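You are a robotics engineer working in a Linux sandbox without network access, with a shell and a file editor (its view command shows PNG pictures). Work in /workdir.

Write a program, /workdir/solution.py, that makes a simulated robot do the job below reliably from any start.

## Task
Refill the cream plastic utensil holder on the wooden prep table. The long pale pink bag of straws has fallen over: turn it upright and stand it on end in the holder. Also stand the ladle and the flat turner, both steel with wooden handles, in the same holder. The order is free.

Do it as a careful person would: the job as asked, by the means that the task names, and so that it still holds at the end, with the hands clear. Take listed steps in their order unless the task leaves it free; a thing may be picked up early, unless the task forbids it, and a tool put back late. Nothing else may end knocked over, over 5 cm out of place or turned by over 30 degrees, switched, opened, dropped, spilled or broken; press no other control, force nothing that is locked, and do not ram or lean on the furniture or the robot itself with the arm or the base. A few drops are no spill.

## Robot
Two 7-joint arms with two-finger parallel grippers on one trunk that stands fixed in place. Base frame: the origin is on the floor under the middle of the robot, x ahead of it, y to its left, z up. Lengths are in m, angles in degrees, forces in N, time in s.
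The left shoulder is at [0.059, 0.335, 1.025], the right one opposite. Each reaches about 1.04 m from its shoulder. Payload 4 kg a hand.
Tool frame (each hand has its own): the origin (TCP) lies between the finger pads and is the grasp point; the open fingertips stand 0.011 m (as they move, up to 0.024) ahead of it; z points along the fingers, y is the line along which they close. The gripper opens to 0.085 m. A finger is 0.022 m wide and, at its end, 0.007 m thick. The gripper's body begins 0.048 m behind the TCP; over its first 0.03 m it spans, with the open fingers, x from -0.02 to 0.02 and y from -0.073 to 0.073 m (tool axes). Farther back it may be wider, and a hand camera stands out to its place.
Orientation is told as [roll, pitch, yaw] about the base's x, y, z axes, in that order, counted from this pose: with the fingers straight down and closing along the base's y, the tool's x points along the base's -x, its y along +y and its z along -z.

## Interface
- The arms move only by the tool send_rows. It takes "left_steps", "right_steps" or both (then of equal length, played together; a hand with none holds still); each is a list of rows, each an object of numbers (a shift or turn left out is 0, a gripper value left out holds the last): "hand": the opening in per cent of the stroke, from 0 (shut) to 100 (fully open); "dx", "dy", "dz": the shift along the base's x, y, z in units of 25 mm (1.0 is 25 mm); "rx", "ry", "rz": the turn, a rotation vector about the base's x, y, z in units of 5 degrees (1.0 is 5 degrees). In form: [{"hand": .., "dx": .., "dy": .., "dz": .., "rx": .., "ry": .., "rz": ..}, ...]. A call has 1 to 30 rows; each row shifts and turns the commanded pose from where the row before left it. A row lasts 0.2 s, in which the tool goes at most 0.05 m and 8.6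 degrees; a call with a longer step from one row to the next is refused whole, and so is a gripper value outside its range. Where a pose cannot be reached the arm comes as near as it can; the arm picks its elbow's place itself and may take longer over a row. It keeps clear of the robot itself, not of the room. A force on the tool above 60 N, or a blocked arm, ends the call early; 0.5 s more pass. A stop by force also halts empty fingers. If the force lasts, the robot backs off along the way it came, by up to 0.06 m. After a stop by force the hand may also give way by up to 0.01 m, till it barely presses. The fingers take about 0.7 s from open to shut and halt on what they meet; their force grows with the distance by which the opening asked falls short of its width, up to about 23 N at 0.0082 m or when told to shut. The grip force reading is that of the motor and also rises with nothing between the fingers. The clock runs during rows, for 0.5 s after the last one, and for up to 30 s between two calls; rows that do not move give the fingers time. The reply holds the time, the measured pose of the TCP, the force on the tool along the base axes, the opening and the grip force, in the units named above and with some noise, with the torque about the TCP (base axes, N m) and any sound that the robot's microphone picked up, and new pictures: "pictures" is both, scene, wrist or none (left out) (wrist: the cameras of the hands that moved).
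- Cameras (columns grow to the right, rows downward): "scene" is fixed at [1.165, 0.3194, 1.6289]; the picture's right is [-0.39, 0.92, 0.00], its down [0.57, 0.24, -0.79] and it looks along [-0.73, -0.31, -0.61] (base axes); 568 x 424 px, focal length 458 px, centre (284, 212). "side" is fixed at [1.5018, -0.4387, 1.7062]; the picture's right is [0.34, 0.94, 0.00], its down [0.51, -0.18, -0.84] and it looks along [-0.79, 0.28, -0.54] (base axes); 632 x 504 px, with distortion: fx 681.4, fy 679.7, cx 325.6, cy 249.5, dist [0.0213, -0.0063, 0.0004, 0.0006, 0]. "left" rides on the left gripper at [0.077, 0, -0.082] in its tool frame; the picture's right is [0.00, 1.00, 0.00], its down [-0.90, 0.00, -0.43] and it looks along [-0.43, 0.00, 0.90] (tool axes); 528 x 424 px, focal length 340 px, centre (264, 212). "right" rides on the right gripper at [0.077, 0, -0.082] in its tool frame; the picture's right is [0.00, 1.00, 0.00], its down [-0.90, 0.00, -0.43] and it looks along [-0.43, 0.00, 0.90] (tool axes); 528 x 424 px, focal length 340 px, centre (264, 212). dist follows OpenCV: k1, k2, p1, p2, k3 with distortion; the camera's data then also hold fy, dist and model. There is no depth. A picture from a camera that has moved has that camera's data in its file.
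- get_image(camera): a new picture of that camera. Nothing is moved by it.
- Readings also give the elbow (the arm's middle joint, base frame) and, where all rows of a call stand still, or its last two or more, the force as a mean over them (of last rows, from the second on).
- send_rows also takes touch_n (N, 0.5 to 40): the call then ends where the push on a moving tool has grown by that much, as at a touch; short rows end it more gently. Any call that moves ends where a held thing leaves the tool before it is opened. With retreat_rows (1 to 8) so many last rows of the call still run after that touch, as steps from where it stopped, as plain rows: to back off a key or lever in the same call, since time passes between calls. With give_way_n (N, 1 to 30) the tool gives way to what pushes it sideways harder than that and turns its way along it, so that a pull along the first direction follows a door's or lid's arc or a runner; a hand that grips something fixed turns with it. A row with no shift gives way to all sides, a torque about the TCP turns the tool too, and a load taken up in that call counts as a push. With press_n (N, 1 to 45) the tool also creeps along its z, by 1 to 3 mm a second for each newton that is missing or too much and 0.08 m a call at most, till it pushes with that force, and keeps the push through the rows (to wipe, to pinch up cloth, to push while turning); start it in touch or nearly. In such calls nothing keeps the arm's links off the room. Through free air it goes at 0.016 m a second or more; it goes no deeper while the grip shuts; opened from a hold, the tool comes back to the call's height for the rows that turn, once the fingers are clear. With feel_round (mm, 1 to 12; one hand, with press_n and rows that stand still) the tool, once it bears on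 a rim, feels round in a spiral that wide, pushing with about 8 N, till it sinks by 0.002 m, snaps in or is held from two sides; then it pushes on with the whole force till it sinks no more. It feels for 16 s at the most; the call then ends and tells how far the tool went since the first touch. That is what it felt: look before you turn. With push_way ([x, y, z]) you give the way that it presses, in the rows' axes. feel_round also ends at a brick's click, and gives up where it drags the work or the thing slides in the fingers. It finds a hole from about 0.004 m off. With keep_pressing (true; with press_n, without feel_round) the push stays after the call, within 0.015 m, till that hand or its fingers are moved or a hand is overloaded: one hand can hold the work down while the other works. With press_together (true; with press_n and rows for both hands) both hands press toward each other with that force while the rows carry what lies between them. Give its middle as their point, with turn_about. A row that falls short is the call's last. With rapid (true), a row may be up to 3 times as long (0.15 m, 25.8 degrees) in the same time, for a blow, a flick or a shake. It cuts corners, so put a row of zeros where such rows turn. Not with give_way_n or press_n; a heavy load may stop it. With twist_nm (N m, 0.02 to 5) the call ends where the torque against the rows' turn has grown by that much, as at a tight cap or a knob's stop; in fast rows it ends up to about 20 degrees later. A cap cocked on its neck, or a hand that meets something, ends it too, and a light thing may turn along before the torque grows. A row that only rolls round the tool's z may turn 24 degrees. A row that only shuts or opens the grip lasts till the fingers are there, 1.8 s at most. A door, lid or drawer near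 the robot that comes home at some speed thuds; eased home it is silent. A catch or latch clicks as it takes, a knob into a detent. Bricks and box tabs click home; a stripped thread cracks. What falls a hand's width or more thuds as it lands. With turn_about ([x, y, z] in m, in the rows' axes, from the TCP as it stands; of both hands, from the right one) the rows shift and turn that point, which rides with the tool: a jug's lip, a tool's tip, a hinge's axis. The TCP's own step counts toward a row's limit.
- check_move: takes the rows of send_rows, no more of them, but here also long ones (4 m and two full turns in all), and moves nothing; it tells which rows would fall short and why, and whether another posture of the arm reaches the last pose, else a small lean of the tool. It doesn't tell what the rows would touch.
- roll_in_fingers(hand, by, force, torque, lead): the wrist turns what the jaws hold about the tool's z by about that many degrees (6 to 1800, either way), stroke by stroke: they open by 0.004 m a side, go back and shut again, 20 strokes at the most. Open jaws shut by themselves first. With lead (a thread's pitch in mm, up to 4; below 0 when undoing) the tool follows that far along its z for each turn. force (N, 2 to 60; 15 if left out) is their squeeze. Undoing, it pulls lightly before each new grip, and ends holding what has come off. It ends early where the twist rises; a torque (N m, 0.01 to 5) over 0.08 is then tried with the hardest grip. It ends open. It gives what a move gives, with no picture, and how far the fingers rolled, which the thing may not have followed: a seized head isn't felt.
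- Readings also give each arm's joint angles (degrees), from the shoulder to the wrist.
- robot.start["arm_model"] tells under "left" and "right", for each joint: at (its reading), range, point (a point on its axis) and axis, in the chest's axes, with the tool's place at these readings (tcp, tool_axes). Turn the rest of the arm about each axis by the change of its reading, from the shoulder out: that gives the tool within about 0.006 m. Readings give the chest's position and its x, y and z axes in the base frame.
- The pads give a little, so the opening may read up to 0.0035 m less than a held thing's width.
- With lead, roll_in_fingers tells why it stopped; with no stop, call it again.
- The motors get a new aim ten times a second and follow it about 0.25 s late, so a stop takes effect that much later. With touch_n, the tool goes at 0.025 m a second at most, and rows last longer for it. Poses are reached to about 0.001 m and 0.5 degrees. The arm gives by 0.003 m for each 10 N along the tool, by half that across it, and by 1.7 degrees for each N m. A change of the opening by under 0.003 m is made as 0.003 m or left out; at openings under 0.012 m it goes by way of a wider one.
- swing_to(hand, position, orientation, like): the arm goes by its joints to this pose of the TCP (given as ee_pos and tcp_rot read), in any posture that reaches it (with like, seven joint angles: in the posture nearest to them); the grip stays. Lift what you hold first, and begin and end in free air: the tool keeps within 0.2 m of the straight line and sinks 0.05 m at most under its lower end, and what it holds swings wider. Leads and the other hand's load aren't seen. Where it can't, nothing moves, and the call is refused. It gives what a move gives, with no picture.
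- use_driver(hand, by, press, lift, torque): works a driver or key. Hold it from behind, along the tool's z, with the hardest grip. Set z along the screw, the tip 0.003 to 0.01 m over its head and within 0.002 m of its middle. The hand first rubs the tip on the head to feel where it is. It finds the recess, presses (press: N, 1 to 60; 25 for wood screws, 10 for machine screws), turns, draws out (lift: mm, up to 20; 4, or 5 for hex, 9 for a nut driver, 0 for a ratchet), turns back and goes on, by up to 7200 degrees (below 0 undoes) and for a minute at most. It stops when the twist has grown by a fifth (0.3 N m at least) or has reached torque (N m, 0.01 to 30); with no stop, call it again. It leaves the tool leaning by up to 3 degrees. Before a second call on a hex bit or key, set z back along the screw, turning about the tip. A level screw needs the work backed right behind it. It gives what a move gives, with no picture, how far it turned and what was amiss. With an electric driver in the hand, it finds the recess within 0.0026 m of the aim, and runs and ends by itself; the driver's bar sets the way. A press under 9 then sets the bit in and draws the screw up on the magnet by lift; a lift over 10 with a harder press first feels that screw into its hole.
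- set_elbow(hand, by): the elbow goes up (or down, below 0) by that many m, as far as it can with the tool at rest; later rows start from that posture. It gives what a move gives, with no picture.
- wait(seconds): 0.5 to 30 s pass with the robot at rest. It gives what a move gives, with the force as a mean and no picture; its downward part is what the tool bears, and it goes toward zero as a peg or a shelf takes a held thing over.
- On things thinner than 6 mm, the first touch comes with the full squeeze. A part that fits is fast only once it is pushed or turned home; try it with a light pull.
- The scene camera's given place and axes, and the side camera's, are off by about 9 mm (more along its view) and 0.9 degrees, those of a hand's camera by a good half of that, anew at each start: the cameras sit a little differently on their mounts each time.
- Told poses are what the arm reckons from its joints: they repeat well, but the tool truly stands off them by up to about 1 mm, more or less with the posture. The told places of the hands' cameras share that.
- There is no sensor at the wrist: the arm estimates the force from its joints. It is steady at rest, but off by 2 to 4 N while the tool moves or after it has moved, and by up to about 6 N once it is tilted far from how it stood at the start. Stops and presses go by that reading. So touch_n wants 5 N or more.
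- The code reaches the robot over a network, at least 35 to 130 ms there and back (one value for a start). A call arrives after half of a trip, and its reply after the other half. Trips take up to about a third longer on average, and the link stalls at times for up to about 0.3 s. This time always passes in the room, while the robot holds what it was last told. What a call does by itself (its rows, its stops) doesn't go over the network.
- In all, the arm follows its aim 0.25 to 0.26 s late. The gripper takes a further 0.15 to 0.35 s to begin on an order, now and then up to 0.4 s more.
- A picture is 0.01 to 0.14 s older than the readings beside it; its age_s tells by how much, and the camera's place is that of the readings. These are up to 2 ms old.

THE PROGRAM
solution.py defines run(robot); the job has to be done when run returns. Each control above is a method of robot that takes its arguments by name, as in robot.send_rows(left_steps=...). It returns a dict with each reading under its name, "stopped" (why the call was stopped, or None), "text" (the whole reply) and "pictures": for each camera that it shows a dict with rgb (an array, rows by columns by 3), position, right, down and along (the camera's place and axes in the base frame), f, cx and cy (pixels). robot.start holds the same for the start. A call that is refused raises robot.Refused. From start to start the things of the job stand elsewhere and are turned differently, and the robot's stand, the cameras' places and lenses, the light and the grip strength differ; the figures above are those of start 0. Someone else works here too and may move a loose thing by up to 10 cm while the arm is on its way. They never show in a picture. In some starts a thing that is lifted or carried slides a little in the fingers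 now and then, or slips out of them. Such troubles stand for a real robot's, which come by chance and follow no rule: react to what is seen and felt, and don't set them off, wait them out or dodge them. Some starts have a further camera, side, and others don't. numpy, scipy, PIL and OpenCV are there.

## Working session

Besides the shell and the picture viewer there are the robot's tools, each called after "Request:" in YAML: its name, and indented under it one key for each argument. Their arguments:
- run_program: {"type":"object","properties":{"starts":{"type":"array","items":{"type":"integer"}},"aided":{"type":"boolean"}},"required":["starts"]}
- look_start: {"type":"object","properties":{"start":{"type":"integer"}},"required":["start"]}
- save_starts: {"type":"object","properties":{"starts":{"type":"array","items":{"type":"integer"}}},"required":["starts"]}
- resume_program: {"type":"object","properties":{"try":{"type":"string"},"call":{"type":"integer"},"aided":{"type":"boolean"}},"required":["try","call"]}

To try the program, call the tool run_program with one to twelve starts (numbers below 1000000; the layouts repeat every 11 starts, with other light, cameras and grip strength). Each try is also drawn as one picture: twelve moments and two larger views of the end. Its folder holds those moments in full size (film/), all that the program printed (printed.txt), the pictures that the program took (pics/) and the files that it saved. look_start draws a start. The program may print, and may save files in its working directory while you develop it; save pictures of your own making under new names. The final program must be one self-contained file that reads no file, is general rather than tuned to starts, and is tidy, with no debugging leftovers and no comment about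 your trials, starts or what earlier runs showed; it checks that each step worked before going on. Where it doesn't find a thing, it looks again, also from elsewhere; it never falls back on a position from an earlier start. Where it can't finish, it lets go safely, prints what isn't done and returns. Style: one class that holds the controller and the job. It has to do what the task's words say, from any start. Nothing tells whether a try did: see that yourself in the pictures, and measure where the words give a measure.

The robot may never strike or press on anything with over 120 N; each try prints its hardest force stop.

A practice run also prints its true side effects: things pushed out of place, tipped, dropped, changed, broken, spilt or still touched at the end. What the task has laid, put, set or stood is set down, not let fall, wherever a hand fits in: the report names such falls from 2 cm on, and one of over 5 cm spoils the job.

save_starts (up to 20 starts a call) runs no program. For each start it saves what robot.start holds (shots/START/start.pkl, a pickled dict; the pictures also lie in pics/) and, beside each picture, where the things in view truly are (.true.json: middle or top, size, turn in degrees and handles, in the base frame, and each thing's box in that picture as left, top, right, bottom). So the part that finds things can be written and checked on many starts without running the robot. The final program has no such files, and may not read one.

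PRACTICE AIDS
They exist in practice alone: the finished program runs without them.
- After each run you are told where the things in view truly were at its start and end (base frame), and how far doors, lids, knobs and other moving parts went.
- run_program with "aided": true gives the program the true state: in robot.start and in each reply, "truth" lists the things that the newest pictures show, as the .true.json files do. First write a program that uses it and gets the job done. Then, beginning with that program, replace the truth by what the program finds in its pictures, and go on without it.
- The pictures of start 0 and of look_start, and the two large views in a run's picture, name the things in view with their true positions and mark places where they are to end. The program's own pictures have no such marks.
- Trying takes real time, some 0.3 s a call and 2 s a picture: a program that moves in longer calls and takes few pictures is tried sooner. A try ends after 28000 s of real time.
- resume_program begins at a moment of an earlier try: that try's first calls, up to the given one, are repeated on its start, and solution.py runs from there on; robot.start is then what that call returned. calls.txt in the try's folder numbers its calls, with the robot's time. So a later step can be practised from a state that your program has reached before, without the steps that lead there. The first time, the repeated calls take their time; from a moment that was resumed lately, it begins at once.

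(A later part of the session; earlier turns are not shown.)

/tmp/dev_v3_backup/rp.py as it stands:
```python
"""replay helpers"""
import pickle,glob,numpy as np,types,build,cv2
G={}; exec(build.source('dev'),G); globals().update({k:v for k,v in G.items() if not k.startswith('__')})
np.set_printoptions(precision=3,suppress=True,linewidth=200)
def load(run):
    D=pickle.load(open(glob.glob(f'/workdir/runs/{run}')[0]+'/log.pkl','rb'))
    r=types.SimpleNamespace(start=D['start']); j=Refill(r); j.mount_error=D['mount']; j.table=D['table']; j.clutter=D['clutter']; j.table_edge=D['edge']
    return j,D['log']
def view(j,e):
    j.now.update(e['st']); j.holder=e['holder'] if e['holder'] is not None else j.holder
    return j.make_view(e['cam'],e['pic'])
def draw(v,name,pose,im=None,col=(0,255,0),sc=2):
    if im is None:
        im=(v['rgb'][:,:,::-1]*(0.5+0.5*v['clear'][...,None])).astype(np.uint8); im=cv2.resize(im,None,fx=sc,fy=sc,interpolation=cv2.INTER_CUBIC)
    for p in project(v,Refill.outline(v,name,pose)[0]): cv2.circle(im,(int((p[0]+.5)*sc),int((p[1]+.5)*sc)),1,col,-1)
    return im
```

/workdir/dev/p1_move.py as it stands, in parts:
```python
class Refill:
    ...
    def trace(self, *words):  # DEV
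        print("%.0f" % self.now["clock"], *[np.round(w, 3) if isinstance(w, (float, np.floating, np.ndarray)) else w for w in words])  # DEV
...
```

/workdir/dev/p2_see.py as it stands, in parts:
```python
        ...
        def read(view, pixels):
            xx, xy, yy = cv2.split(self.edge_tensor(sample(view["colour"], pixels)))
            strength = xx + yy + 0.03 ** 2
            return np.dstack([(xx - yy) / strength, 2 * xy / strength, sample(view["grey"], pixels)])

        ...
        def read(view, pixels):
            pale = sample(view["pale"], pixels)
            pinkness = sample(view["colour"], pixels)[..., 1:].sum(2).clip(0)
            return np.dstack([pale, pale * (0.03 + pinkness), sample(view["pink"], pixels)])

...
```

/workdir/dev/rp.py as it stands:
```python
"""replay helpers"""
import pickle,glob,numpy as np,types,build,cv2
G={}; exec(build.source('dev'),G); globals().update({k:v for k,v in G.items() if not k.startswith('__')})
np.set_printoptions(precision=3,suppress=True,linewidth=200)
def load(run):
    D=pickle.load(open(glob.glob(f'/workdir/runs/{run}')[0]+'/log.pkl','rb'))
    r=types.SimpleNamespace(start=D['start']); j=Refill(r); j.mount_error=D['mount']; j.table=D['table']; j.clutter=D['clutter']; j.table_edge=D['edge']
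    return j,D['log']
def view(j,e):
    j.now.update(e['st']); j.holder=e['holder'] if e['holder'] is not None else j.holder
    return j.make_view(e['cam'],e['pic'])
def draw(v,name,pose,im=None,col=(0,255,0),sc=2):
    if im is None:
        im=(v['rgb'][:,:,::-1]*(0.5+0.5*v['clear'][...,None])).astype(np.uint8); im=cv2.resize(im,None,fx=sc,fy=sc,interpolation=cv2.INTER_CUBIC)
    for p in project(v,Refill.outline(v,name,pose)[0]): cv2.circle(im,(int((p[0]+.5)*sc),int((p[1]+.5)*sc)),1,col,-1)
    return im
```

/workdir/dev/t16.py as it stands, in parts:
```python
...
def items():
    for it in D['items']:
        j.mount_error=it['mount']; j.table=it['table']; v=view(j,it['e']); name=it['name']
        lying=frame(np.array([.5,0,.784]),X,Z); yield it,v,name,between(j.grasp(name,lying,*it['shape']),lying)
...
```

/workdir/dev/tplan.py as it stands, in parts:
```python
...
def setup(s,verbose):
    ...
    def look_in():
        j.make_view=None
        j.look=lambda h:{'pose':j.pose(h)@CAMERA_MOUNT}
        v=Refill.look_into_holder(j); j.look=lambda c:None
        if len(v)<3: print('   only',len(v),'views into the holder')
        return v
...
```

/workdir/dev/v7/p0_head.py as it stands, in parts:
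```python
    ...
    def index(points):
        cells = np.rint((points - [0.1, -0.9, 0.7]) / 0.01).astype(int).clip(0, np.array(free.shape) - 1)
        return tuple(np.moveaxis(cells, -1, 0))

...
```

Request:
run_program:
  starts: [44,45,46,47,48,49,50,51,52,53,54,55]

```text
start 44: the program ran to its end; ended at 282 s after 235 calls; force stops 0; side effects: none; picture: runs/037_start44/film.png
truly, at the start (base frame, m): ladle middle [0.58, 0.342, 0.793], turned 90.0 degrees; turner middle [0.47, 0.34, 0.784], turned 90.0 degrees; straw bag middle [0.526, -0.31, 0.795], turned 169.0 degrees; utensil holder middle [0.471, 0.02, 0.885], turned 82.0 degrees
truly, at the end (base frame, m): ladle middle [0.489, -0.033, 0.922], turned 117.0 degrees; turner middle [0.427, -0.019, 0.936], turned 48.0 degrees; straw bag middle [0.483, 0.056, 0.855]; sour plum jar middle [0.48, -0.48, 0.88], turned 90.0 degrees; morning pill box friday lid middle [0.691, 0.37, 0.804], turned to -0.0 degrees (shut 0.0, open 110.0); morning pill box thursday lid middle [0.691, 0.4, 0.804], turned to -0.0 degrees (shut 0.0, open 110.0); morning pill box saturday lid middle [0.691, 0.34, 0.804], turned to -0.0 degrees (shut 0.0, open 110.0)
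truly, parts that move: morning pill box friday lid turns from 0 (shut) to 110 (open) degrees: -0 at the start, -0 to -0 on the way, -0 at the end; morning pill box thursday lid turns from 0 (shut) to 110 (open) degrees: -0 at the start, -0 to -0 on the way, -0 at the end; morning pill box saturday lid turns from 0 (shut) to 110 (open) degrees: -0 at the start, -0 to -0 on the way, -0 at the end; morning pill box wednesday lid turns from 0 (shut) to 110 (open) degrees: -0 at the start, -0 to -0 on the way, -0 at the end; morning pill box sunday lid turns from 0 (shut) to 110 (open) degrees: -0 at the start, -0 to -0 on the way, -0 at the end; morning pill box tuesday lid turns from 0 (shut) to 110 (open) degrees: -0 at the start, -0 to -0 on the way, -0 at the end; morning pill box monday lid turns from 0 (shut) to 110 (open) degrees: -0 at the start, -0 to -0 on the way, -0 at the end
282 All three stand in the holder.

start 45: the program ran to its end; ended at 421 s after 336 calls; force stops 0; side effects: none; picture: runs/037_start45/film.png
truly, at the start (base frame, m): ladle middle [0.622, 0.357, 0.793], turned 87.0 degrees; turner middle [0.52, 0.34, 0.784], turned 90.0 degrees; straw bag middle [0.576, -0.31, 0.795], turned 169.0 degrees; utensil holder middle [0.496, 0.081, 0.885], turned 95.0 degrees
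truly, at the end (base frame, m): ladle middle [0.527, 0.033, 0.923], turned 133.0 degrees; utensil box top [0.497, 0.081, 0.784], turned 96.0 degrees; turner middle [0.464, 0.044, 0.934], turned 5.0 degrees; straw bag middle [0.494, 0.123, 0.868]; sour plum jar middle [0.53, -0.48, 0.88], turned 90.0 degrees; utensil holder middle [0.497, 0.081, 0.885], turned 96.0 degrees
truly, parts that move: morning pill box sunday lid turns from 0 (shut) to 110 (open) degrees: -0 at the start, -0 to -0 on the way, -0 at the end; morning pill box saturday lid turns from 0 (shut) to 110 (open) degrees: -0 at the start, -0 to -0 on the way, -0 at the end; morning pill box friday lid turns from 0 (shut) to 110 (open) degrees: -0 at the start, -0 to -0 on the way, -0 at the end; morning pill box thursday lid turns from 0 (shut) to 110 (open) degrees: -0 at the start, -0 to -0 on the way, -0 at the end; morning pill box wednesday lid turns from 0 (shut) to 110 (open) degrees: -0 at the start, -0 to -0 on the way, -0 at the end; morning pill box tuesday lid turns from 0 (shut) to 110 (open) degrees: -0 at the start, -0 to -0 on the way, -0 at the end; morning pill box monday lid turns from 0 (shut) to 110 (open) degrees: -0 at the start, -0 to -0 on the way, -0 at the end
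43 Trouble: the bag is no longer where it was
222 Trouble: the fingers did not close on the turner
297 Trouble: stopped in row 6 (left hand): the held thing left the tool; the commanded pose is now the measured one
421 All three stand in the holder.

start 46: the program ran to its end; ended at 971 s after 718 calls; force stops 0; side effects: none; picture: runs/037_start46/film.png
truly, at the start (base frame, m): ladle middle [0.58, 0.342, 0.793], turned 90.0 degrees; turner middle [0.478, 0.271, 0.784], turned -92.0 degrees; straw bag middle [0.528, -0.314, 0.795], turned 180.0 degrees; utensil holder middle [0.611, -0.175, 0.885], turned 90.0 degrees
truly, at the end (base frame, m): ladle middle [0.634, -0.225, 0.922], turned 134.0 degrees; turner middle [0.576, -0.213, 0.935], turned 22.0 degrees; straw bag middle [0.598, -0.137, 0.862]; sour plum jar middle [0.48, -0.48, 0.88], turned 90.0 degrees; utensil holder middle [0.611, -0.175, 0.885], turned 90.0 degrees; morning pill box friday lid middle [0.691, 0.37, 0.804], turned to -0.0 degrees (shut 0.0, open 110.0); morning pill box thursday lid middle [0.691, 0.4, 0.804], turned to -0.0 degrees (shut 0.0, open 110.0); morning pill box saturday lid middle [0.691, 0.34, 0.804], turned to -0.0 degrees (shut 0.0, open 110.0)
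truly, parts that move: morning pill box friday lid turns from 0 (shut) to 110 (open) degrees: -0 at the start, -0 to -0 on the way, -0 at the end; morning pill box thursday lid turns from 0 (shut) to 110 (open) degrees: -0 at the start, -0 to -0 on the way, -0 at the end; morning pill box saturday lid turns from 0 (shut) to 110 (open) degrees: -0 at the start, -0 to -0 on the way, -0 at the end; morning pill box wednesday lid turns from 0 (shut) to 110 (open) degrees: -0 at the start, -0 to -0 on the way, -0 at the end; morning pill box sunday lid turns from 0 (shut) to 110 (open) degrees: -0 at the start, -0 to -0 on the way, -0 at the end; morning pill box tuesday lid turns from 0 (shut) to 110 (open) degrees: -0 at the start, -0 to -0 on the way, -0 at the end; morning pill box monday lid turns from 0 (shut) to 110 (open) degrees: -0 at the start, -0 to -0 on the way, -0 at the end
174 Trouble: the ladle cannot be lined up with the holder
250 Trouble: the ladle is no longer where it was
398 Trouble: stopped in row 4 (left hand): the held thing left the tool; the commanded pose is now the measured one
472 Trouble: stopped in row 4 (left hand): the held thing left the tool; the commanded pose is now the measured one
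545 Trouble: stopped in row 5 (left hand): the held thing left the tool; the commanded pose is now the measured one
606 Trouble: stopped in row 4 (left hand): the held thing left the tool; the commanded pose is now the measured one
669 Trouble: stopped in row 8 (left hand): the held thing left the tool; the commanded pose is now the measured one
731 Trouble: stopped in row 4 (left hand): the held thing left the tool; the commanded pose is now the measured one
794 Trouble: stopped in row 5 (left hand): the held thing left the tool; the commanded pose is now the measured one
857 Trouble: stopped in row 6 (left hand): the held thing left the tool; the commanded pose is now the measured one
970 All three stand in the holder.

start 47: the program ran to its end; ended at 245 s after 207 calls; force stops 0; side effects: none; picture: runs/037_start47/film.png
truly, at the start (base frame, m): ladle middle [0.509, 0.342, 0.793], turned 89.0 degrees; utensil box top [0.506, 0.071, 0.784], turned 21.0 degrees; turner middle [0.407, 0.384, 0.784], turned 86.0 degrees; straw bag middle [0.476, -0.31, 0.795], turned 169.0 degrees; utensil holder middle [0.506, 0.071, 0.885], turned 21.0 degrees; stone pestle middle [0.69, -0.165, 0.865], turned 90.0 degrees; basil bunch middle [0.69, 0.0, 0.816], turned 100.0 degrees
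truly, at the end (base frame, m): ladle middle [0.467, 0.03, 0.923], turned 60.0 degrees; turner middle [0.463, 0.09, 0.933], turned -89.0 degrees; straw bag middle [0.543, 0.074, 0.857]; sour plum jar middle [0.43, -0.48, 0.88], turned 90.0 degrees; morning pill box friday lid middle [0.641, 0.37, 0.804], turned to -0.0 degrees (shut 0.0, open 110.0); morning pill box thursday lid middle [0.641, 0.4, 0.804], turned to -0.0 degrees (shut 0.0, open 110.0); morning pill box saturday lid middle [0.641, 0.34, 0.804], turned to -0.0 degrees (shut 0.0, open 110.0); morning pill box wednesday lid middle [0.641, 0.43, 0.804], turned to -0.0 degrees (shut 0.0, open 110.0); morning pill box sunday lid middle [0.641, 0.31, 0.804], turned to -0.0 degrees (shut 0.0, open 110.0); morning pill box tuesday lid middle [0.641, 0.46, 0.804], turned to -0.0 degrees (shut 0.0, open 110.0); garlic clove middle [0.651, -0.42, 0.795], turned 90.0 degrees; morning pill box monday lid middle [0.641, 0.49, 0.804], turned to -0.0 degrees (shut 0.0, open 110.0); utensil holder middle [0.506, 0.072, 0.885], turned 21.0 degrees; morning pill box middle [0.645, 0.4, 0.791], turned -90.0 degrees; garlic clove middle [0.669, -0.42, 0.795], turned 90.0 degrees; sauce dish middle [0.66, -0.42, 0.791], turned 90.0 degrees
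truly, parts that move: morning pill box friday lid turns from 0 (shut) to 110 (open) degrees: -0 at the start, -0 to -0 on the way, -0 at the end; morning pill box thursday lid turns from 0 (shut) to 110 (open) degrees: -0 at the start, -0 to -0 on the way, -0 at the end; morning pill box saturday lid turns from 0 (shut) to 110 (open) degrees: -0 at the start, -0 to -0 on the way, -0 at the end; morning pill box wednesday lid turns from 0 (shut) to 110 (open) degrees: -0 at the start, -0 to -0 on the way, -0 at the end; morning pill box sunday lid turns from 0 (shut) to 110 (open) degrees: -0 at the start, -0 to -0 on the way, -0 at the end; morning pill box tuesday lid turns from 0 (shut) to 110 (open) degrees: -0 at the start, -0 to -0 on the way, -0 at the end; morning pill box monday lid turns from 0 (shut) to 110 (open) degrees: -0 at the start, -0 to -0 on the way, -0 at the end
245 All three stand in the holder.

start 48: the program ran to its end; ended at 300 s after 234 calls; force stops 0; side effects: none; picture: runs/037_start48/film.png
truly, at the start (base frame, m): ladle middle [0.54, 0.215, 0.793], turned 93.0 degrees; turner middle [0.42, 0.111, 0.784], turned 92.0 degrees; straw bag middle [0.476, -0.36, 0.795], turned 169.0 degrees; utensil holder middle [0.516, -0.178, 0.885], turned -34.0 degrees
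truly, at the end (base frame, m): ladle middle [0.47, -0.175, 0.924], turned 10.0 degrees; turner middle [0.501, -0.126, 0.94], turned -92.0 degrees; straw bag middle [0.557, -0.193, 0.868]; sour plum jar middle [0.43, -0.53, 0.88], turned 90.0 degrees; utensil holder middle [0.516, -0.178, 0.885], turned -34.0 degrees; morning pill box wednesday lid middle [0.641, 0.38, 0.804], turned to -0.0 degrees (shut 0.0, open 110.0); morning pill box tuesday lid middle [0.641, 0.41, 0.804], turned to -0.0 degrees (shut 0.0, open 110.0); morning pill box thursday lid middle [0.641, 0.35, 0.804], turned to -0.0 degrees (shut 0.0, open 110.0); morning pill box monday lid middle [0.641, 0.44, 0.804], turned to -0.0 degrees (shut 0.0, open 110.0); morning pill box friday lid middle [0.641, 0.32, 0.804], turned to -0.0 degrees (shut 0.0, open 110.0); morning pill box saturday lid middle [0.641, 0.29, 0.804], turned to -0.0 degrees (shut 0.0, open 110.0); morning pill box sunday lid middle [0.641, 0.26, 0.804], turned to -0.0 degrees (shut 0.0, open 110.0); morning pill box middle [0.645, 0.35, 0.791], turned -90.0 degrees; stone pestle middle [0.69, -0.215, 0.865], turned 90.0 degrees; garlic clove middle [0.651, -0.47, 0.795], turned 90.0 degrees
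truly, parts that move: morning pill box wednesday lid turns from 0 (shut) to 110 (open) degrees: -0 at the start, -0 to -0 on the way, -0 at the end; morning pill box tuesday lid turns from 0 (shut) to 110 (open) degrees: -0 at the start, -0 to -0 on the way, -0 at the end; morning pill box thursday lid turns from 0 (shut) to 110 (open) degrees: -0 at the start, -0 to -0 on the way, -0 at the end; morning pill box monday lid turns from 0 (shut) to 110 (open) degrees: -0 at the start, -0 to -0 on the way, -0 at the end; morning pill box friday lid turns from 0 (shut) to 110 (open) degrees: -0 at the start, -0 to -0 on the way, -0 at the end; morning pill box saturday lid turns from 0 (shut) to 110 (open) degrees: -0 at the start, -0 to -0 on the way, -0 at the end; morning pill box sunday lid turns from 0 (shut) to 110 (open) degrees: -0 at the start, -0 to -0 on the way, -0 at the end; dial turns from 0 (shut) to 355 (open) degrees: 0 at the start, 0 to 0 on the way, 0 at the end
299 All three stand in the holder.

start 49: the program ran to its end; ended at 227 s after 191 calls; force stops 0; side effects: none; picture: runs/037_start49/film.png
truly, at the start (base frame, m): ladle middle [0.588, 0.501, 0.793], turned -91.0 degrees; turner middle [0.47, 0.34, 0.784], turned 90.0 degrees; straw bag middle [0.526, -0.31, 0.795], turned 169.0 degrees; utensil holder middle [0.545, -0.025, 0.885], turned -139.0 degrees
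truly, at the end (base frame, m): ladle middle [0.526, -0.069, 0.923], turned 94.0 degrees; turner middle [0.493, -0.026, 0.933], turned -19.0 degrees; straw bag middle [0.572, 0.01, 0.862]; sour plum jar middle [0.48, -0.48, 0.88], turned 90.0 degrees; morning pill box friday lid middle [0.691, 0.37, 0.804], turned to -0.0 degrees (shut 0.0, open 110.0); morning pill box thursday lid middle [0.691, 0.4, 0.804], turned to -0.0 degrees (shut 0.0, open 110.0); morning pill box saturday lid middle [0.691, 0.34, 0.804], turned to -0.0 degrees (shut 0.0, open 110.0)
truly, parts that move: morning pill box friday lid turns from 0 (shut) to 110 (open) degrees: -0 at the start, -0 to -0 on the way, -0 at the end; morning pill box thursday lid turns from 0 (shut) to 110 (open) degrees: -0 at the start, -0 to -0 on the way, -0 at the end; morning pill box saturday lid turns from 0 (shut) to 110 (open) degrees: -0 at the start, -0 to -0 on the way, -0 at the end; morning pill box wednesday lid turns from 0 (shut) to 110 (open) degrees: -0 at the start, -0 to -0 on the way, -0 at the end; morning pill box sunday lid turns from 0 (shut) to 110 (open) degrees: -0 at the start, -0 to -0 on the way, -0 at the end; morning pill box tuesday lid turns from 0 (shut) to 110 (open) degrees: -0 at the start, -0 to -0 on the way, -0 at the end; morning pill box monday lid turns from 0 (shut) to 110 (open) degrees: -0 at the start, -0 to -0 on the way, -0 at the end; meat mincer crank turns from 0 (shut) to 360 (open) degrees: 0 at the start, 0 to 0 on the way, 0 at the end
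227 All three stand in the holder.

start 50: the program ran to its end; ended at 273 s after 225 calls; force stops 0; side effects: none; picture: runs/037_start50/film.png
truly, at the start (base frame, m): ladle middle [0.63, 0.342, 0.793], turned 90.0 degrees; turner middle [0.495, 0.38, 0.784], turned -93.0 degrees; straw bag middle [0.576, -0.31, 0.795], turned 169.0 degrees; utensil holder middle [0.531, 0.051, 0.885], turned -67.0 degrees
truly, at the end (base frame, m): ladle middle [0.571, 0.014, 0.922], turned 159.0 degrees; turner middle [0.512, 0.013, 0.933], turned -6.0 degrees; straw bag middle [0.525, 0.098, 0.867]; sour plum jar middle [0.53, -0.48, 0.88], turned 90.0 degrees
truly, parts that move: morning pill box sunday lid turns from 0 (shut) to 110 (open) degrees: -0 at the start, -0 to -0 on the way, -0 at the end; morning pill box saturday lid turns from 0 (shut) to 110 (open) degrees: -0 at the start, -0 to -0 on the way, -0 at the end; morning pill box friday lid turns from 0 (shut) to 110 (open) degrees: -0 at the start, -0 to -0 on the way, -0 at the end; morning pill box thursday lid turns from 0 (shut) to 110 (open) degrees: -0 at the start, -0 to -0 on the way, -0 at the end; morning pill box wednesday lid turns from 0 (shut) to 110 (open) degrees: -0 at the start, -0 to -0 on the way, -0 at the end; morning pill box tuesday lid turns from 0 (shut) to 110 (open) degrees: -0 at the start, -0 to -0 on the way, -0 at the end; morning pill box monday lid turns from 0 (shut) to 110 (open) degrees: -0 at the start, -0 to -0 on the way, -0 at the end
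166 Trouble: the turner is no longer where it was
272 All three stand in the holder.

start 51: the program ran to its end; ended at 236 s after 192 calls; force stops 0; side effects: none; picture: runs/037_start51/film.png
truly, at the start (base frame, m): ladle middle [0.58, 0.292, 0.793], turned 90.0 degrees; turner middle [0.476, 0.368, 0.784], turned 89.0 degrees; straw bag middle [0.526, -0.36, 0.795], turned 169.0 degrees; utensil holder middle [0.499, 0.007, 0.885], turned -7.0 degrees
truly, at the end (base frame, m): ladle middle [0.462, -0.012, 0.923], turned 55.0 degrees; utensil box top [0.499, 0.008, 0.784], turned -7.0 degrees; turner middle [0.466, 0.047, 0.933], turned -82.0 degrees; straw bag middle [0.542, -0.007, 0.862]; sour plum jar middle [0.48, -0.53, 0.88], turned 90.0 degrees; morning pill box wednesday lid middle [0.691, 0.38, 0.804], turned to -0.0 degrees (shut 0.0, open 110.0); morning pill box thursday lid middle [0.691, 0.35, 0.804], turned to -0.0 degrees (shut 0.0, open 110.0); morning pill box tuesday lid middle [0.691, 0.41, 0.804], turned to -0.0 degrees (shut 0.0, open 110.0)
truly, parts that move: morning pill box wednesday lid turns from 0 (shut) to 110 (open) degrees: -0 at the start, -0 to -0 on the way, -0 at the end; morning pill box tuesday lid turns from 0 (shut) to 110 (open) degrees: -0 at the start, -0 to -0 on the way, -0 at the end; morning pill box thursday lid turns from 0 (shut) to 110 (open) degrees: -0 at the start, -0 to -0 on the way, -0 at the end; morning pill box sunday lid turns from 0 (shut) to 110 (open) degrees: -0 at the start, -0 to -0 on the way, -0 at the end; morning pill box saturday lid turns from 0 (shut) to 110 (open) degrees: -0 at the start, -0 to -0 on the way, -0 at the end; morning pill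 box friday lid turns from 0 (shut) to 110 (open) degrees: -0 at the start, -0 to -0 on the way, -0 at the end; morning pill box monday lid turns from 0 (shut) to 110 (open) degrees: -0 at the start, -0 to -0 on the way, -0 at the end
236 All three stand in the holder.

start 52: the program ran to its end; ended at 294 s after 234 calls; force stops 0; side effects: none; picture: runs/037_start52/film.png
truly, at the start (base frame, m): ladle middle [0.576, 0.329, 0.793], turned 99.0 degrees; turner middle [0.47, 0.34, 0.784], turned 90.0 degrees; straw bag middle [0.527, -0.31, 0.795], turned 169.0 degrees; utensil holder middle [0.506, -0.041, 0.885], turned -43.0 degrees
truly, at the end (base frame, m): ladle middle [0.455, -0.026, 0.922], turned 2.0 degrees; turner middle [0.502, 0.009, 0.934], turned -117.0 degrees; straw bag middle [0.539, -0.06, 0.863]; sour plum jar middle [0.48, -0.48, 0.88], turned 90.0 degrees; morning pill box friday lid middle [0.691, 0.37, 0.804], turned to -0.0 degrees (shut 0.0, open 110.0); morning pill box thursday lid middle [0.691, 0.4, 0.804], turned to -0.0 degrees (shut 0.0, open 110.0); morning pill box saturday lid middle [0.691, 0.34, 0.804], turned to -0.0 degrees (shut 0.0, open 110.0); morning pill box wednesday lid middle [0.691, 0.43, 0.804], turned to -0.0 degrees (shut 0.0, open 110.0)
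truly, parts that move: morning pill box friday lid turns from 0 (shut) to 110 (open) degrees: -0 at the start, -0 to -0 on the way, -0 at the end; morning pill box thursday lid turns from 0 (shut) to 110 (open) degrees: -0 at the start, -0 to -0 on the way, -0 at the end; morning pill box saturday lid turns from 0 (shut) to 110 (open) degrees: -0 at the start, -0 to -0 on the way, -0 at the end; morning pill box wednesday lid turns from 0 (shut) to 110 (open) degrees: -0 at the start, -0 to -0 on the way, -0 at the end; morning pill box sunday lid turns from 0 (shut) to 110 (open) degrees: -0 at the start, -0 to -0 on the way, -0 at the end; morning pill box tuesday lid turns from 0 (shut) to 110 (open) degrees: -0 at the start, -0 to -0 on the way, -0 at the end; dial turns from 0 (shut) to 355 (open) degrees: 0 at the start, 0 to 0 on the way, 0 at the end
293 All three stand in the holder.

start 53: the program ran to its end; ended at 287 s after 240 calls; force stops 0; side effects: none; picture: runs/037_start53/film.png
truly, at the start (base frame, m): ladle middle [0.63, 0.342, 0.793], turned 90.0 degrees; turner middle [0.488, 0.294, 0.784], turned -85.0 degrees; straw bag middle [0.576, -0.31, 0.795], turned 169.0 degrees; utensil holder middle [0.573, -0.03, 0.885], turned -13.0 degrees
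truly, at the end (base frame, m): ladle middle [0.533, -0.05, 0.924], turned 32.0 degrees; turner middle [0.548, 0.014, 0.933], turned -103.0 degrees; straw bag middle [0.617, -0.029, 0.868]; sour plum jar middle [0.53, -0.48, 0.88], turned 90.0 degrees
truly, parts that move: morning pill box sunday lid turns from 0 (shut) to 110 (open) degrees: -0 at the start, -0 to -0 on the way, -0 at the end; morning pill box saturday lid turns from 0 (shut) to 110 (open) degrees: -0 at the start, -0 to -0 on the way, -0 at the end; morning pill box friday lid turns from 0 (shut) to 110 (open) degrees: -0 at the start, -0 to -0 on the way, -0 at the end; morning pill box thursday lid turns from 0 (shut) to 110 (open) degrees: -0 at the start, -0 to -0 on the way, -0 at the end; morning pill box wednesday lid turns from 0 (shut) to 110 (open) degrees: -0 at the start, -0 to -0 on the way, -0 at the end; morning pill box tuesday lid turns from 0 (shut) to 110 (open) degrees: -0 at the start, -0 to -0 on the way, -0 at the end; morning pill box monday lid turns from 0 (shut) to 110 (open) degrees: -0 at the start, -0 to -0 on the way, -0 at the end
179 Trouble: the turner is no longer where it was
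286 All three stand in the holder.

start 54: the program ran to its end; ended at 230 s after 184 calls; force stops 0; side effects: none; picture: runs/037_start54/film.png
truly, at the start (base frame, m): ladle middle [0.638, 0.298, 0.793], turned -78.0 degrees; turner middle [0.52, 0.34, 0.784], turned 90.0 degrees; straw bag middle [0.576, -0.31, 0.795], turned 169.0 degrees; utensil holder middle [0.564, -0.031, 0.885], turned 107.0 degrees
truly, at the end (base frame, m): ladle middle [0.601, -0.072, 0.922], turned 150.0 degrees; turner middle [0.536, -0.081, 0.94], turned 117.0 degrees; straw bag middle [0.55, 0.007, 0.866]; sour plum jar middle [0.53, -0.48, 0.88], turned 90.0 degrees
truly, parts that move: morning pill box sunday lid turns from 0 (shut) to 110 (open) degrees: -0 at the start, -0 to -0 on the way, -0 at the end; morning pill box saturday lid turns from 0 (shut) to 110 (open) degrees: -0 at the start, -0 to -0 on the way, -0 at the end; morning pill box friday lid turns from 0 (shut) to 110 (open) degrees: -0 at the start, -0 to -0 on the way, -0 at the end; morning pill box thursday lid turns from 0 (shut) to 110 (open) degrees: -0 at the start, -0 to -0 on the way, -0 at the end; morning pill box wednesday lid turns from 0 (shut) to 110 (open) degrees: -0 at the start, -0 to -0 on the way, -0 at the end; morning pill box tuesday lid turns from 0 (shut) to 110 (open) degrees: -0 at the start, -0 to -0 on the way, -0 at the end; morning pill box monday lid turns from 0 (shut) to 110 (open) degrees: -0 at the start, -0 to -0 on the way, -0 at the end
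229 All three stand in the holder.

start 55: the program ran to its end; ended at 317 s after 240 calls; force stops 0; side effects: none; picture: runs/037_start55/film.png
truly, at the start (base frame, m): ladle middle [0.58, 0.342, 0.793], turned 90.0 degrees; turner middle [0.47, 0.34, 0.784], turned 90.0 degrees; straw bag middle [0.526, -0.31, 0.795], turned 169.0 degrees; utensil holder middle [0.471, 0.02, 0.885], turned 82.0 degrees
truly, at the end (base frame, m): ladle middle [0.488, -0.031, 0.921], turned 120.0 degrees; turner middle [0.433, -0.016, 0.933], turned 8.0 degrees; straw bag middle [0.469, 0.061, 0.865]; sour plum jar middle [0.48, -0.48, 0.88], turned 90.0 degrees; morning pill box friday lid middle [0.691, 0.37, 0.804], turned to -0.0 degrees (shut 0.0, open 110.0); morning pill box thursday lid middle [0.691, 0.4, 0.804], turned to -0.0 degrees (shut 0.0, open 110.0); morning pill box saturday lid middle [0.691, 0.34, 0.804], turned to -0.0 degrees (shut 0.0, open 110.0); morning pill box wednesday lid middle [0.691, 0.43, 0.804], turned to -0.0 degrees (shut 0.0, open 110.0)
truly, parts that move: morning pill box friday lid turns from 0 (shut) to 110 (open) degrees: -0 at the start, -0 to -0 on the way, -0 at the end; morning pill box thursday lid turns from 0 (shut) to 110 (open) degrees: -0 at the start, -0 to -0 on the way, -0 at the end; morning pill box saturday lid turns from 0 (shut) to 110 (open) degrees: -0 at the start, -0 to -0 on the way, -0 at the end; morning pill box wednesday lid turns from 0 (shut) to 110 (open) degrees: -0 at the start, -0 to -0 on the way, -0 at the end; morning pill box sunday lid turns from 0 (shut) to 110 (open) degrees: -0 at the start, -0 to -0 on the way, -0 at the end; morning pill box tuesday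 lid turns from 0 (shut) to 110 (open) degrees: -0 at the start, -0 to -0 on the way, -0 at the end
185 Trouble: stopped in row 4 (right hand): the held thing left the tool; the commanded pose is now the measured one
316 All three stand in the holder.
```

```bash
cd /workdir/dev; awk '$1>=140' ../runs/037_start46/trace.txt | grep -v "  moved\|holder\|^[0-9]* watch\|straws\| bag " | cut -c1-150 | head -120
```

```text
153 way left 0.555 (0.035, 20, 1) heading -28.991 [-0.034 -0.014  0.001]
157 again ladle 0.937 0.002
159 again ladle 0.857 0.001
161 again ladle 0.769 0.001
164   felt left [0.58  0.229 0.807] [-0. -0. -0.] [0.7, -0.2, 0.8]
166   grip left 0 0.018 35.7
175 in hand ladle 0.603 [-0.055 -0.     0.007] 12.529
187   felt left [0.579 0.229 0.808] [ 0.  0. -0.] [-0.6, -1.5, 1.5]
189   grip left 0.045 0.045 0.1
213 ladle 0.95 1.0 [0.579 0.343 0.783] 89.95
213 turner 0.941 1.0 [0.478 0.271 0.783] -92.446
225 == ladle real 1010.18
244 way left 0.609 (0.035, 10, 1) heading -14.177 [-0.034 -0.014  0.001]
247 again ladle 0.937 0.001
249 again ladle 0.873 0.001
251 again ladle 0.45 0.001
Trouble: the ladle is no longer where it was
273 ladle 0.967 1.0 [0.579 0.343 0.783] 89.911
273 turner 0.946 1.0 [0.478 0.271 0.783] -92.456
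286 == ladle real 1201.387
302 way left 0.541 (0.035, 10, 1) heading -14.192 [-0.034 -0.014  0.001]
305 again ladle 0.931 0.001
307 again ladle 0.875 0.0
309 again ladle 0.675 0.001
312   felt left [0.58  0.233 0.806] [-0.001  0.     0.   ] [0.2, -0.5, 2.3]
314   grip left 0 0.018 35.5
323 in hand ladle 0.63 [-0.03   0.    -0.003] 7.017
323 way left 0.025 None heading -13.92 [-0.034 -0.014  0.001]
328 in hand ladle 0.857 [ 0.001 -0.     0.002] -0.166
342 stopped stopped in row 22 (left hand): the force on the tool changed by as much as was asked; the commanded pose now l
342   felt left [ 0.636 -0.221  1.04 ] [-0.001 -0.    -0.016] [2.1, -1.9, 1.9]
343   grip left 0.045 0.045 0.0
353 == turner real 1421.921
386 way left 3.241 (0.085, 0, -1) heading 0.0 [0.509 0.331 0.783]
388 again turner 0.959 0.0
390 again turner 0.959 0.0
392 again turner 0.944 0.002
395   felt left [0.481 0.337 0.805] [-0. -0. -0.] [-0.3, 0.6, 1.6]
397   grip left 0 0.018 35.3
398 stopped stopped in row 4 (left hand): the held thing left the tool; the commanded pose is now the measured one
Trouble: stopped in row 4 (left hand): the held thing left the tool; the commanded pose is now the measured one
418 turner 0.927 1.0 [0.478 0.272 0.783] -91.928
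431 == turner real 1676.727
460 way left 3.098 (0.085, 15, -1) heading -121.928 [0.522 0.066 0.783]
463 again turner 0.953 0.001
465 again turner 0.969 0.001
466 again turner 0.954 0.001
469   felt left [0.481 0.343 0.807] [-0.001  0.001  0.   ] [0.6, -0.5, 0.1]
471   grip left 0 0.018 35.7
472 stopped stopped in row 4 (left hand): the held thing left the tool; the commanded pose is now the measured one
Trouble: stopped in row 4 (left hand): the held thing left the tool; the commanded pose is now the measured one
492 turner 0.921 1.0 [0.478 0.272 0.783] -91.561
505 == turner real 1923.031
532 way left 3.159 (0.085, -15, -1) heading -91.561 [0.509 0.302 0.783]
535 again turner 0.819 0.001
537 again turner 0.969 0.001
539 again turner 0.902 0.002
542   felt left [0.479 0.33  0.807] [-0.     0.001 -0.   ] [-0.4, -1.6, 1.3]
544   grip left 0 0.018 35.9
545 stopped stopped in row 5 (left hand): the held thing left the tool; the commanded pose is now the measured one
Trouble: stopped in row 5 (left hand): the held thing left the tool; the commanded pose is now the measured one
566 turner 0.932 1.0 [0.482 0.28  0.783] -92.62
578 == turner real 2157.516
594 way left 1.381 (0.035, 10, -1) heading 15.264 [-0.034  0.021  0.004]
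596 again turner 0.987 0.001
598 again turner 0.949 0.0
600 again turner 0.728 0.001
603   felt left [0.488 0.399 0.807] [-0.     0.    -0.001] [1.2, 0.1, 0.9]
605   grip left 0 0.018 36.1
606 stopped stopped in row 4 (left hand): the held thing left the tool; the commanded pose is now the measured one
Trouble: stopped in row 4 (left hand): the held thing left the tool; the commanded pose is now the measured one
628 turner 0.942 1.0 [0.482 0.283 0.783] -92.622
641 == turner real 2374.696
656 way left 1.581 (0.035, 10, -1) heading 15.242 [-0.034  0.021  0.004]
659 again turner 0.977 0.001
661 again turner 0.96 0.001
663 again turner 0.656 0.002
666   felt left [0.487 0.402 0.806] [-0. -0.  0.] [0.8, -0.5, 1.2]
667   grip left 0 0.018 35.6
670 stopped stopped in row 8 (left hand): the held thing left the tool; the commanded pose is now the measured one
Trouble: stopped in row 8 (left hand): the held thing left the tool; the commanded pose is now the measured one
691 turner 0.943 1.0 [0.467 0.28  0.783] -90.177
703 == turner real 2584.606
719 way left 1.865 (0.035, 10, -1) heading 15.239 [-0.034  0.021  0.004]
722 again turner 0.99 0.001
724 again turner 0.949 0.001
725 again turner 0.611 0.001
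728   felt left [0.467 0.399 0.806] [-0. -0. -0.] [0.0, 0.3, 1.0]
730   grip left 0 0.018 35.9
731 stopped stopped in row 4 (left hand): the held thing left the tool; the commanded pose is now the measured one
Trouble: stopped in row 4 (left hand): the held thing left the tool; the commanded pose is now the measured one
753 turner 0.949 1.0 [0.466 0.284 0.783] -90.116
766 == turner real 2779.013
781 way left 1.837 (0.035, 10, -1) heading 15.251 [-0.034  0.021  0.004]
784 again turner 0.987 0.0
786 again turner 0.94 0.001
788 again turner 0.743 0.001
791   felt left [0.466 0.404 0.806] [ 0. -0.  0.] [-0.1, 1.4, 1.6]
793   grip left 0 0.018 35.6
794 stopped stopped in row 5 (left hand): the held thing left the tool; the commanded pose is now the measured one
Trouble: stopped in row 5 (left hand): the held thing left the tool; the commanded pose is now the measured one
816 turner 0.94 1.0 [0.468 0.283 0.783] -89.421
829 == turner real 2958.782
844 way left 2.271 (0.035, 10, -1) heading 15.234 [-0.034  0.021  0.004]
848 again turner 0.969 0.001
850 again turner 0.97 0.001
851 again turner 0.703 0.001
854   felt left [0.466 0.402 0.807] [ 0.    -0.    -0.001] [0.6, -0.2, 0.0]
856   grip left 0 0.018 35.8
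858 stopped stopped in row 6 (left hand): the held thing left the tool; the commanded pose is now the measured one
Trouble: stopped in row 6 (left hand): the held thing left the tool; the commanded pose is now the measured one
879 turner 0.952 1.0 [0.462 0.299 0.783] -88.25
892 == turner real 3127.784
910 way left 2.192 (0.035, 20, -1) heading 0.223 [-0.034  0.023  0.004]
913 again turner 0.932 0.002
915 again turner 0.943 0.002
916 again turner 0.731 0.001
919   felt left [0.458 0.422 0.807] [ 0.  0. -0.] [1.4, -0.7, 1.4]
921   grip left 0 0.018 35.7
932 in hand turner 0.761 [-0.008 -0.    -0.006] -2.151
```

View /workdir/runs/037_start46/film.png

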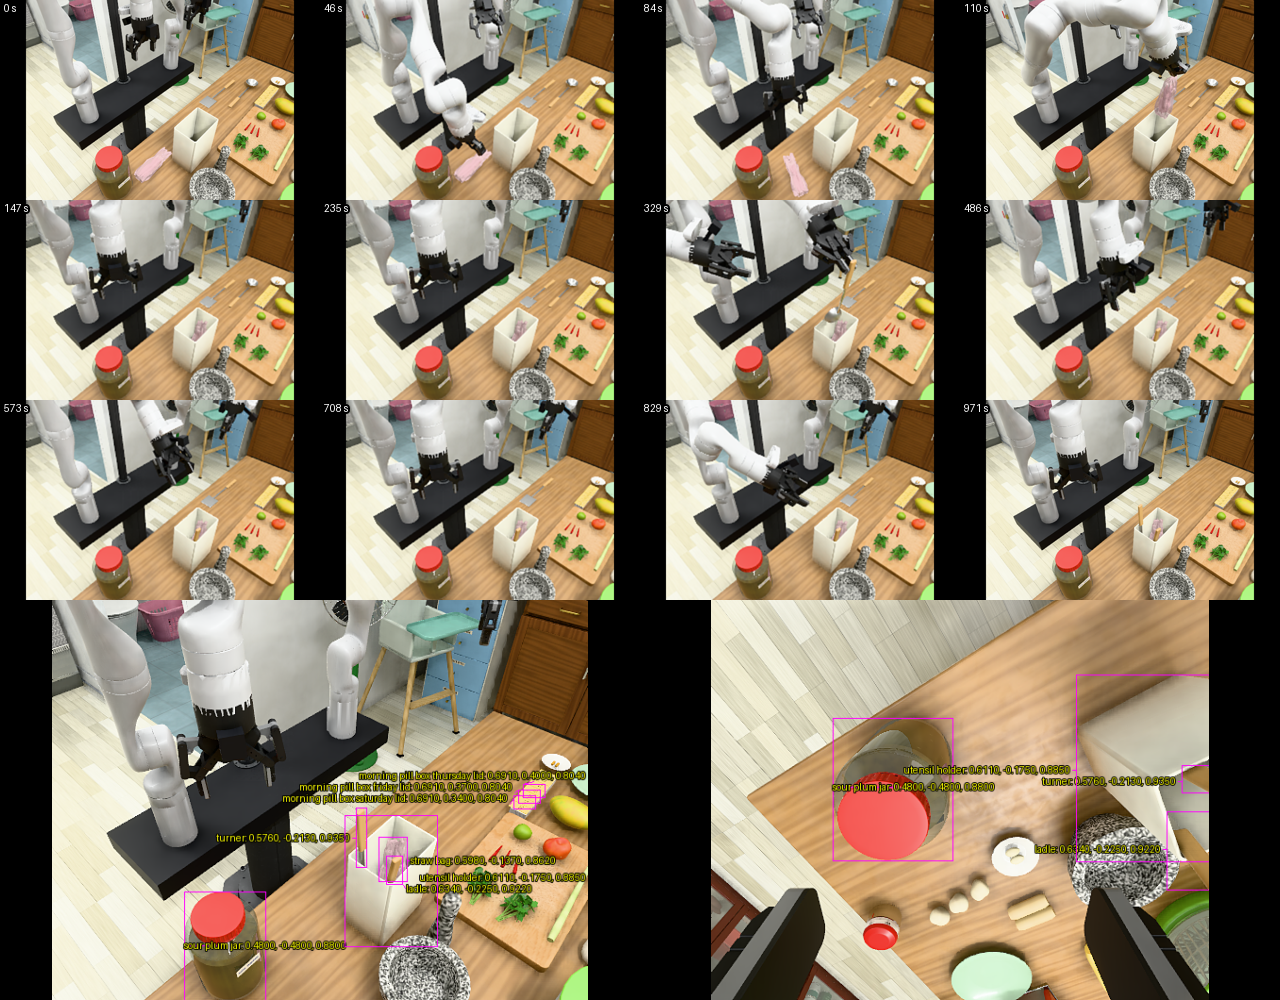

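```bash
cd /workdir/dev; cat > t35.py <<'EOF'
import glob,re,collections,numpy as np
rows=[]
for f in sorted(glob.glob('/workdir/runs/0[1-9]*/trace.txt')):
    L=open(f).read().splitlines(); name=None; table=None; shape=None; felt=None
    run=f.split('/')[-2]
    if int(run[:3])<16: continue
    for i,l in enumerate(L):
        w=l.split()
        if len(w)<3: continue
        if w[1]=='table': table=float(w[2])
        if w[1]=='==': name=w[2]
        if w[1]=='way' and '(' in l: shape=eval(l[l.index('('):l.index(')')+1])
        if w[1]=='felt': felt=np.array(re.search(r'\[(.*?)\]',l).group(1).split(),float)
        if w[1]=='grip' and w[3]=='0' and name in('ladle','turner') and float(w[4])>0.012:
            nxt=L[i+1] if i+1<len(L) else ''; nn=L[i+2] if i+2<len(L) else ''
            slip=int(re.search(r'row (\d+)',nxt).group(1)) if 'left the tool' in nxt else -1 if 'left the tool' in nn else 0
            t=np.radians(abs(shape[1])); low=felt[2]-0.024*np.cos(t)
            rows.append((run,name,w[2],shape,table,low,float(w[5]),slip))
for n in('ladle','turner'):
    R=[r for r in rows if r[1]==n]; print(n,len(R),'slips',sum(r[7]!=0 for r in R),collections.Counter(r[7] for r in R))
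per=collections.defaultdict(list)
for r in rows: per[r[0]].append(r)
for k,R in per.items():
    if any(r[7] for r in R): print(k,'table',R[0][4],'N',round(R[0][6]),' '.join(f"{r[1][0]}{r[3][1]}{'+-'[r[3][2]<0]}:{1000*(r[5]-.78):.0f}{'*' if r[7] else ''}" for r in R))
ok=[R for R in per.values() if not any(r[7] for r in R)]
print('no slips',len(ok),'force',np.percentile([R[0][6] for R in ok],[0,25,50,75,100]),'tip',np.percentile([1000*(r[5]-.78) for R in ok for r in R],[0,25,50,75,100]).round(1))
EOF
python3 t35.py
```

```text
ladle 78 slips 1 Counter({0: 77, 8: 1})
turner 126 slips 33 Counter({0: 93, 4: 10, 5: 5, 7: 4, 10: 3, 6: 3, 9: 2, -1: 2, 3: 2, 8: 2})
016_start6 table 0.78 N 38 l10+:3 t10-:3* t10-:5
016_start904 table 0.778 N 37 l20+:5 l10+:6 l0+:6 l0-:1 l15-:3 t0-:0* t15-:3 t0-:0 t-15-:3* t0-:1* t15-:2 t30+:6
017_start901 table 0.782 N 21 l20-:7 t20+:7* t20+:7 t20+:7* t10-:4 t10-:5
026_start22 table 0.78 N 22 l10+:5 t-15+:5 t20+:6* t30+:8* t0+:2* t15+:5 t30+:7
026_start24 table 0.778 N 26 l20+:10*
026_start27 table 0.781 N 21 l10-:5 t20+:7* t10+:5* t20+:7 t30+:9
026_start28 table 0.778 N 28 l10+:1 t10-:1* t10-:1* t20-:3
026_start31 table 0.78 N 35 l10+:4 t10-:4* t20+:6* t20-:6
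030_start33 table 0.779 N 43 l10+:2 t0+:0* t-15+:4 t30+:6
030_start40 table 0.779 N 28 l0+:0 t0+:1 t0+:1* t10+:2* t0+:0
030_start41 table 0.78 N 42 l10+:2 t20+:5* t10+:3* t10+:3* t20+:5* t10+:3
034_start39 table 0.78 N 24 l10+:3 t10-:3* t10-:3
037_start45 table 0.777 N 28 l20+:3 t10-:0* t20+:3
037_start46 table 0.779 N 36 l20+:4 l10+:2 t0-:1* t15-:4* t-15-:4* t10-:3* t10-:2* t10-:2* t10-:2* t10-:3* t20-:4
037_start55 table 0.779 N 42 l10+:3 t10-:3* t10-:2
no slips 57 force [20.9 28.7 31.3 38.8 44.8] tip [0.  2.4 3.4 4.4 9.2]
```

```bash
cd /workdir/dev; cat > t36.py <<'EOF'
"""last look into the holder, cropped, for runs"""
from rp import *
import sys
rows=[]
for d in sorted(sum((glob.glob(f'/workdir/runs/{r}') for r in sys.argv[1:]),[]),key=lambda d:(len(d),d)):
    j,L=load(d.split('/')[-1]); E=[e for e in L if e['by']=='look_into_holder']
    ims=[]
    for e in (E[1],E[-2],E[-1]):
        im=e['pic']['rgb'][62:362,114:414,::-1].copy(); cv2.putText(im,d[-3:]+' %ds'%e['st']['clock'],(3,16),0,0.55,(0,0,255),2); ims.append(im)
    rows.append(np.hstack(ims))
if len(rows)%2: rows.append(rows[0]*0)
cv2.imwrite('m.png',np.vstack([np.hstack(rows[i:i+2]) for i in range(0,len(rows),2)]))
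EOF
python3 t36.py 037_start44 037_start47 037_start48 037_start54; for s in 44 47; do grep -h "hang\|straws" ../runs/037_start$s/trace.txt | cut -c1-140; done
```

```text
60 hang [ -31.   15. -123.] tips [57. -0.] swing 3 -> [ -0. -10.]
63 hang [ -30.   16. -123.] tips [ 56. -11.] swing 3 -> [-1.  0.]
66 hang spare 0.001 tilt 20.006 depth 0.013 short 0
88 straws 4812 [-0.004 -0.044  0.03 ] [ 0.037 -0.008  0.087] [0.068 0.04  0.198]
133 stopped stopped in row 21 (left hand): the force on the tool changed by as much as was asked; the commanded pose now l
143 straws 4393 [-0.004 -0.044  0.03 ] [ 0.038 -0.006  0.078] [0.068 0.04  0.186]
232 stopped stopped in row 11 (left hand): the force on the tool changed by as much as was asked; the commanded pose now l
234 stopped stopped in row 3 (left hand): the force on the tool changed by as much as was asked; the commanded pose now li
253 stopped stopped in row 21 (left hand): the force on the tool changed by as much as was asked; the commanded pose now l
264 straws 2711 [-0.004 -0.044  0.03 ] [ 0.046 -0.016  0.1  ] [0.068 0.032 0.198]
66 hang [ -25.    3. -125.] tips [56. -0.] swing 4 -> [-7. -2.]
69 hang [ -40.  -13. -125.] tips [50. -1.] swing 4 -> [0. 5.]
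72 hang [ -26.    2. -124.] tips [50.  3.] swing 8 -> [0. 1.]
76 hang spare -0.001 tilt 24.077 depth 0.01 short 0
100 straws 4950 [-0.012 -0.044  0.03 ] [ 0.033 -0.012  0.088] [0.068 0.04  0.198]
159 stopped stopped in row 21 (left hand): the force on the tool changed by as much as was asked; the commanded pose now l
173 straws 3062 [ 0.004 -0.044  0.03 ] [ 0.042 -0.013  0.097] [0.064 0.028 0.198]
224 stopped stopped in row 22 (left hand): the force on the tool changed by as much as was asked; the commanded pose now l
236 straws 3204 [-0.004 -0.044  0.03 ] [ 0.04  -0.014  0.097] [0.068 0.036 0.198]
```

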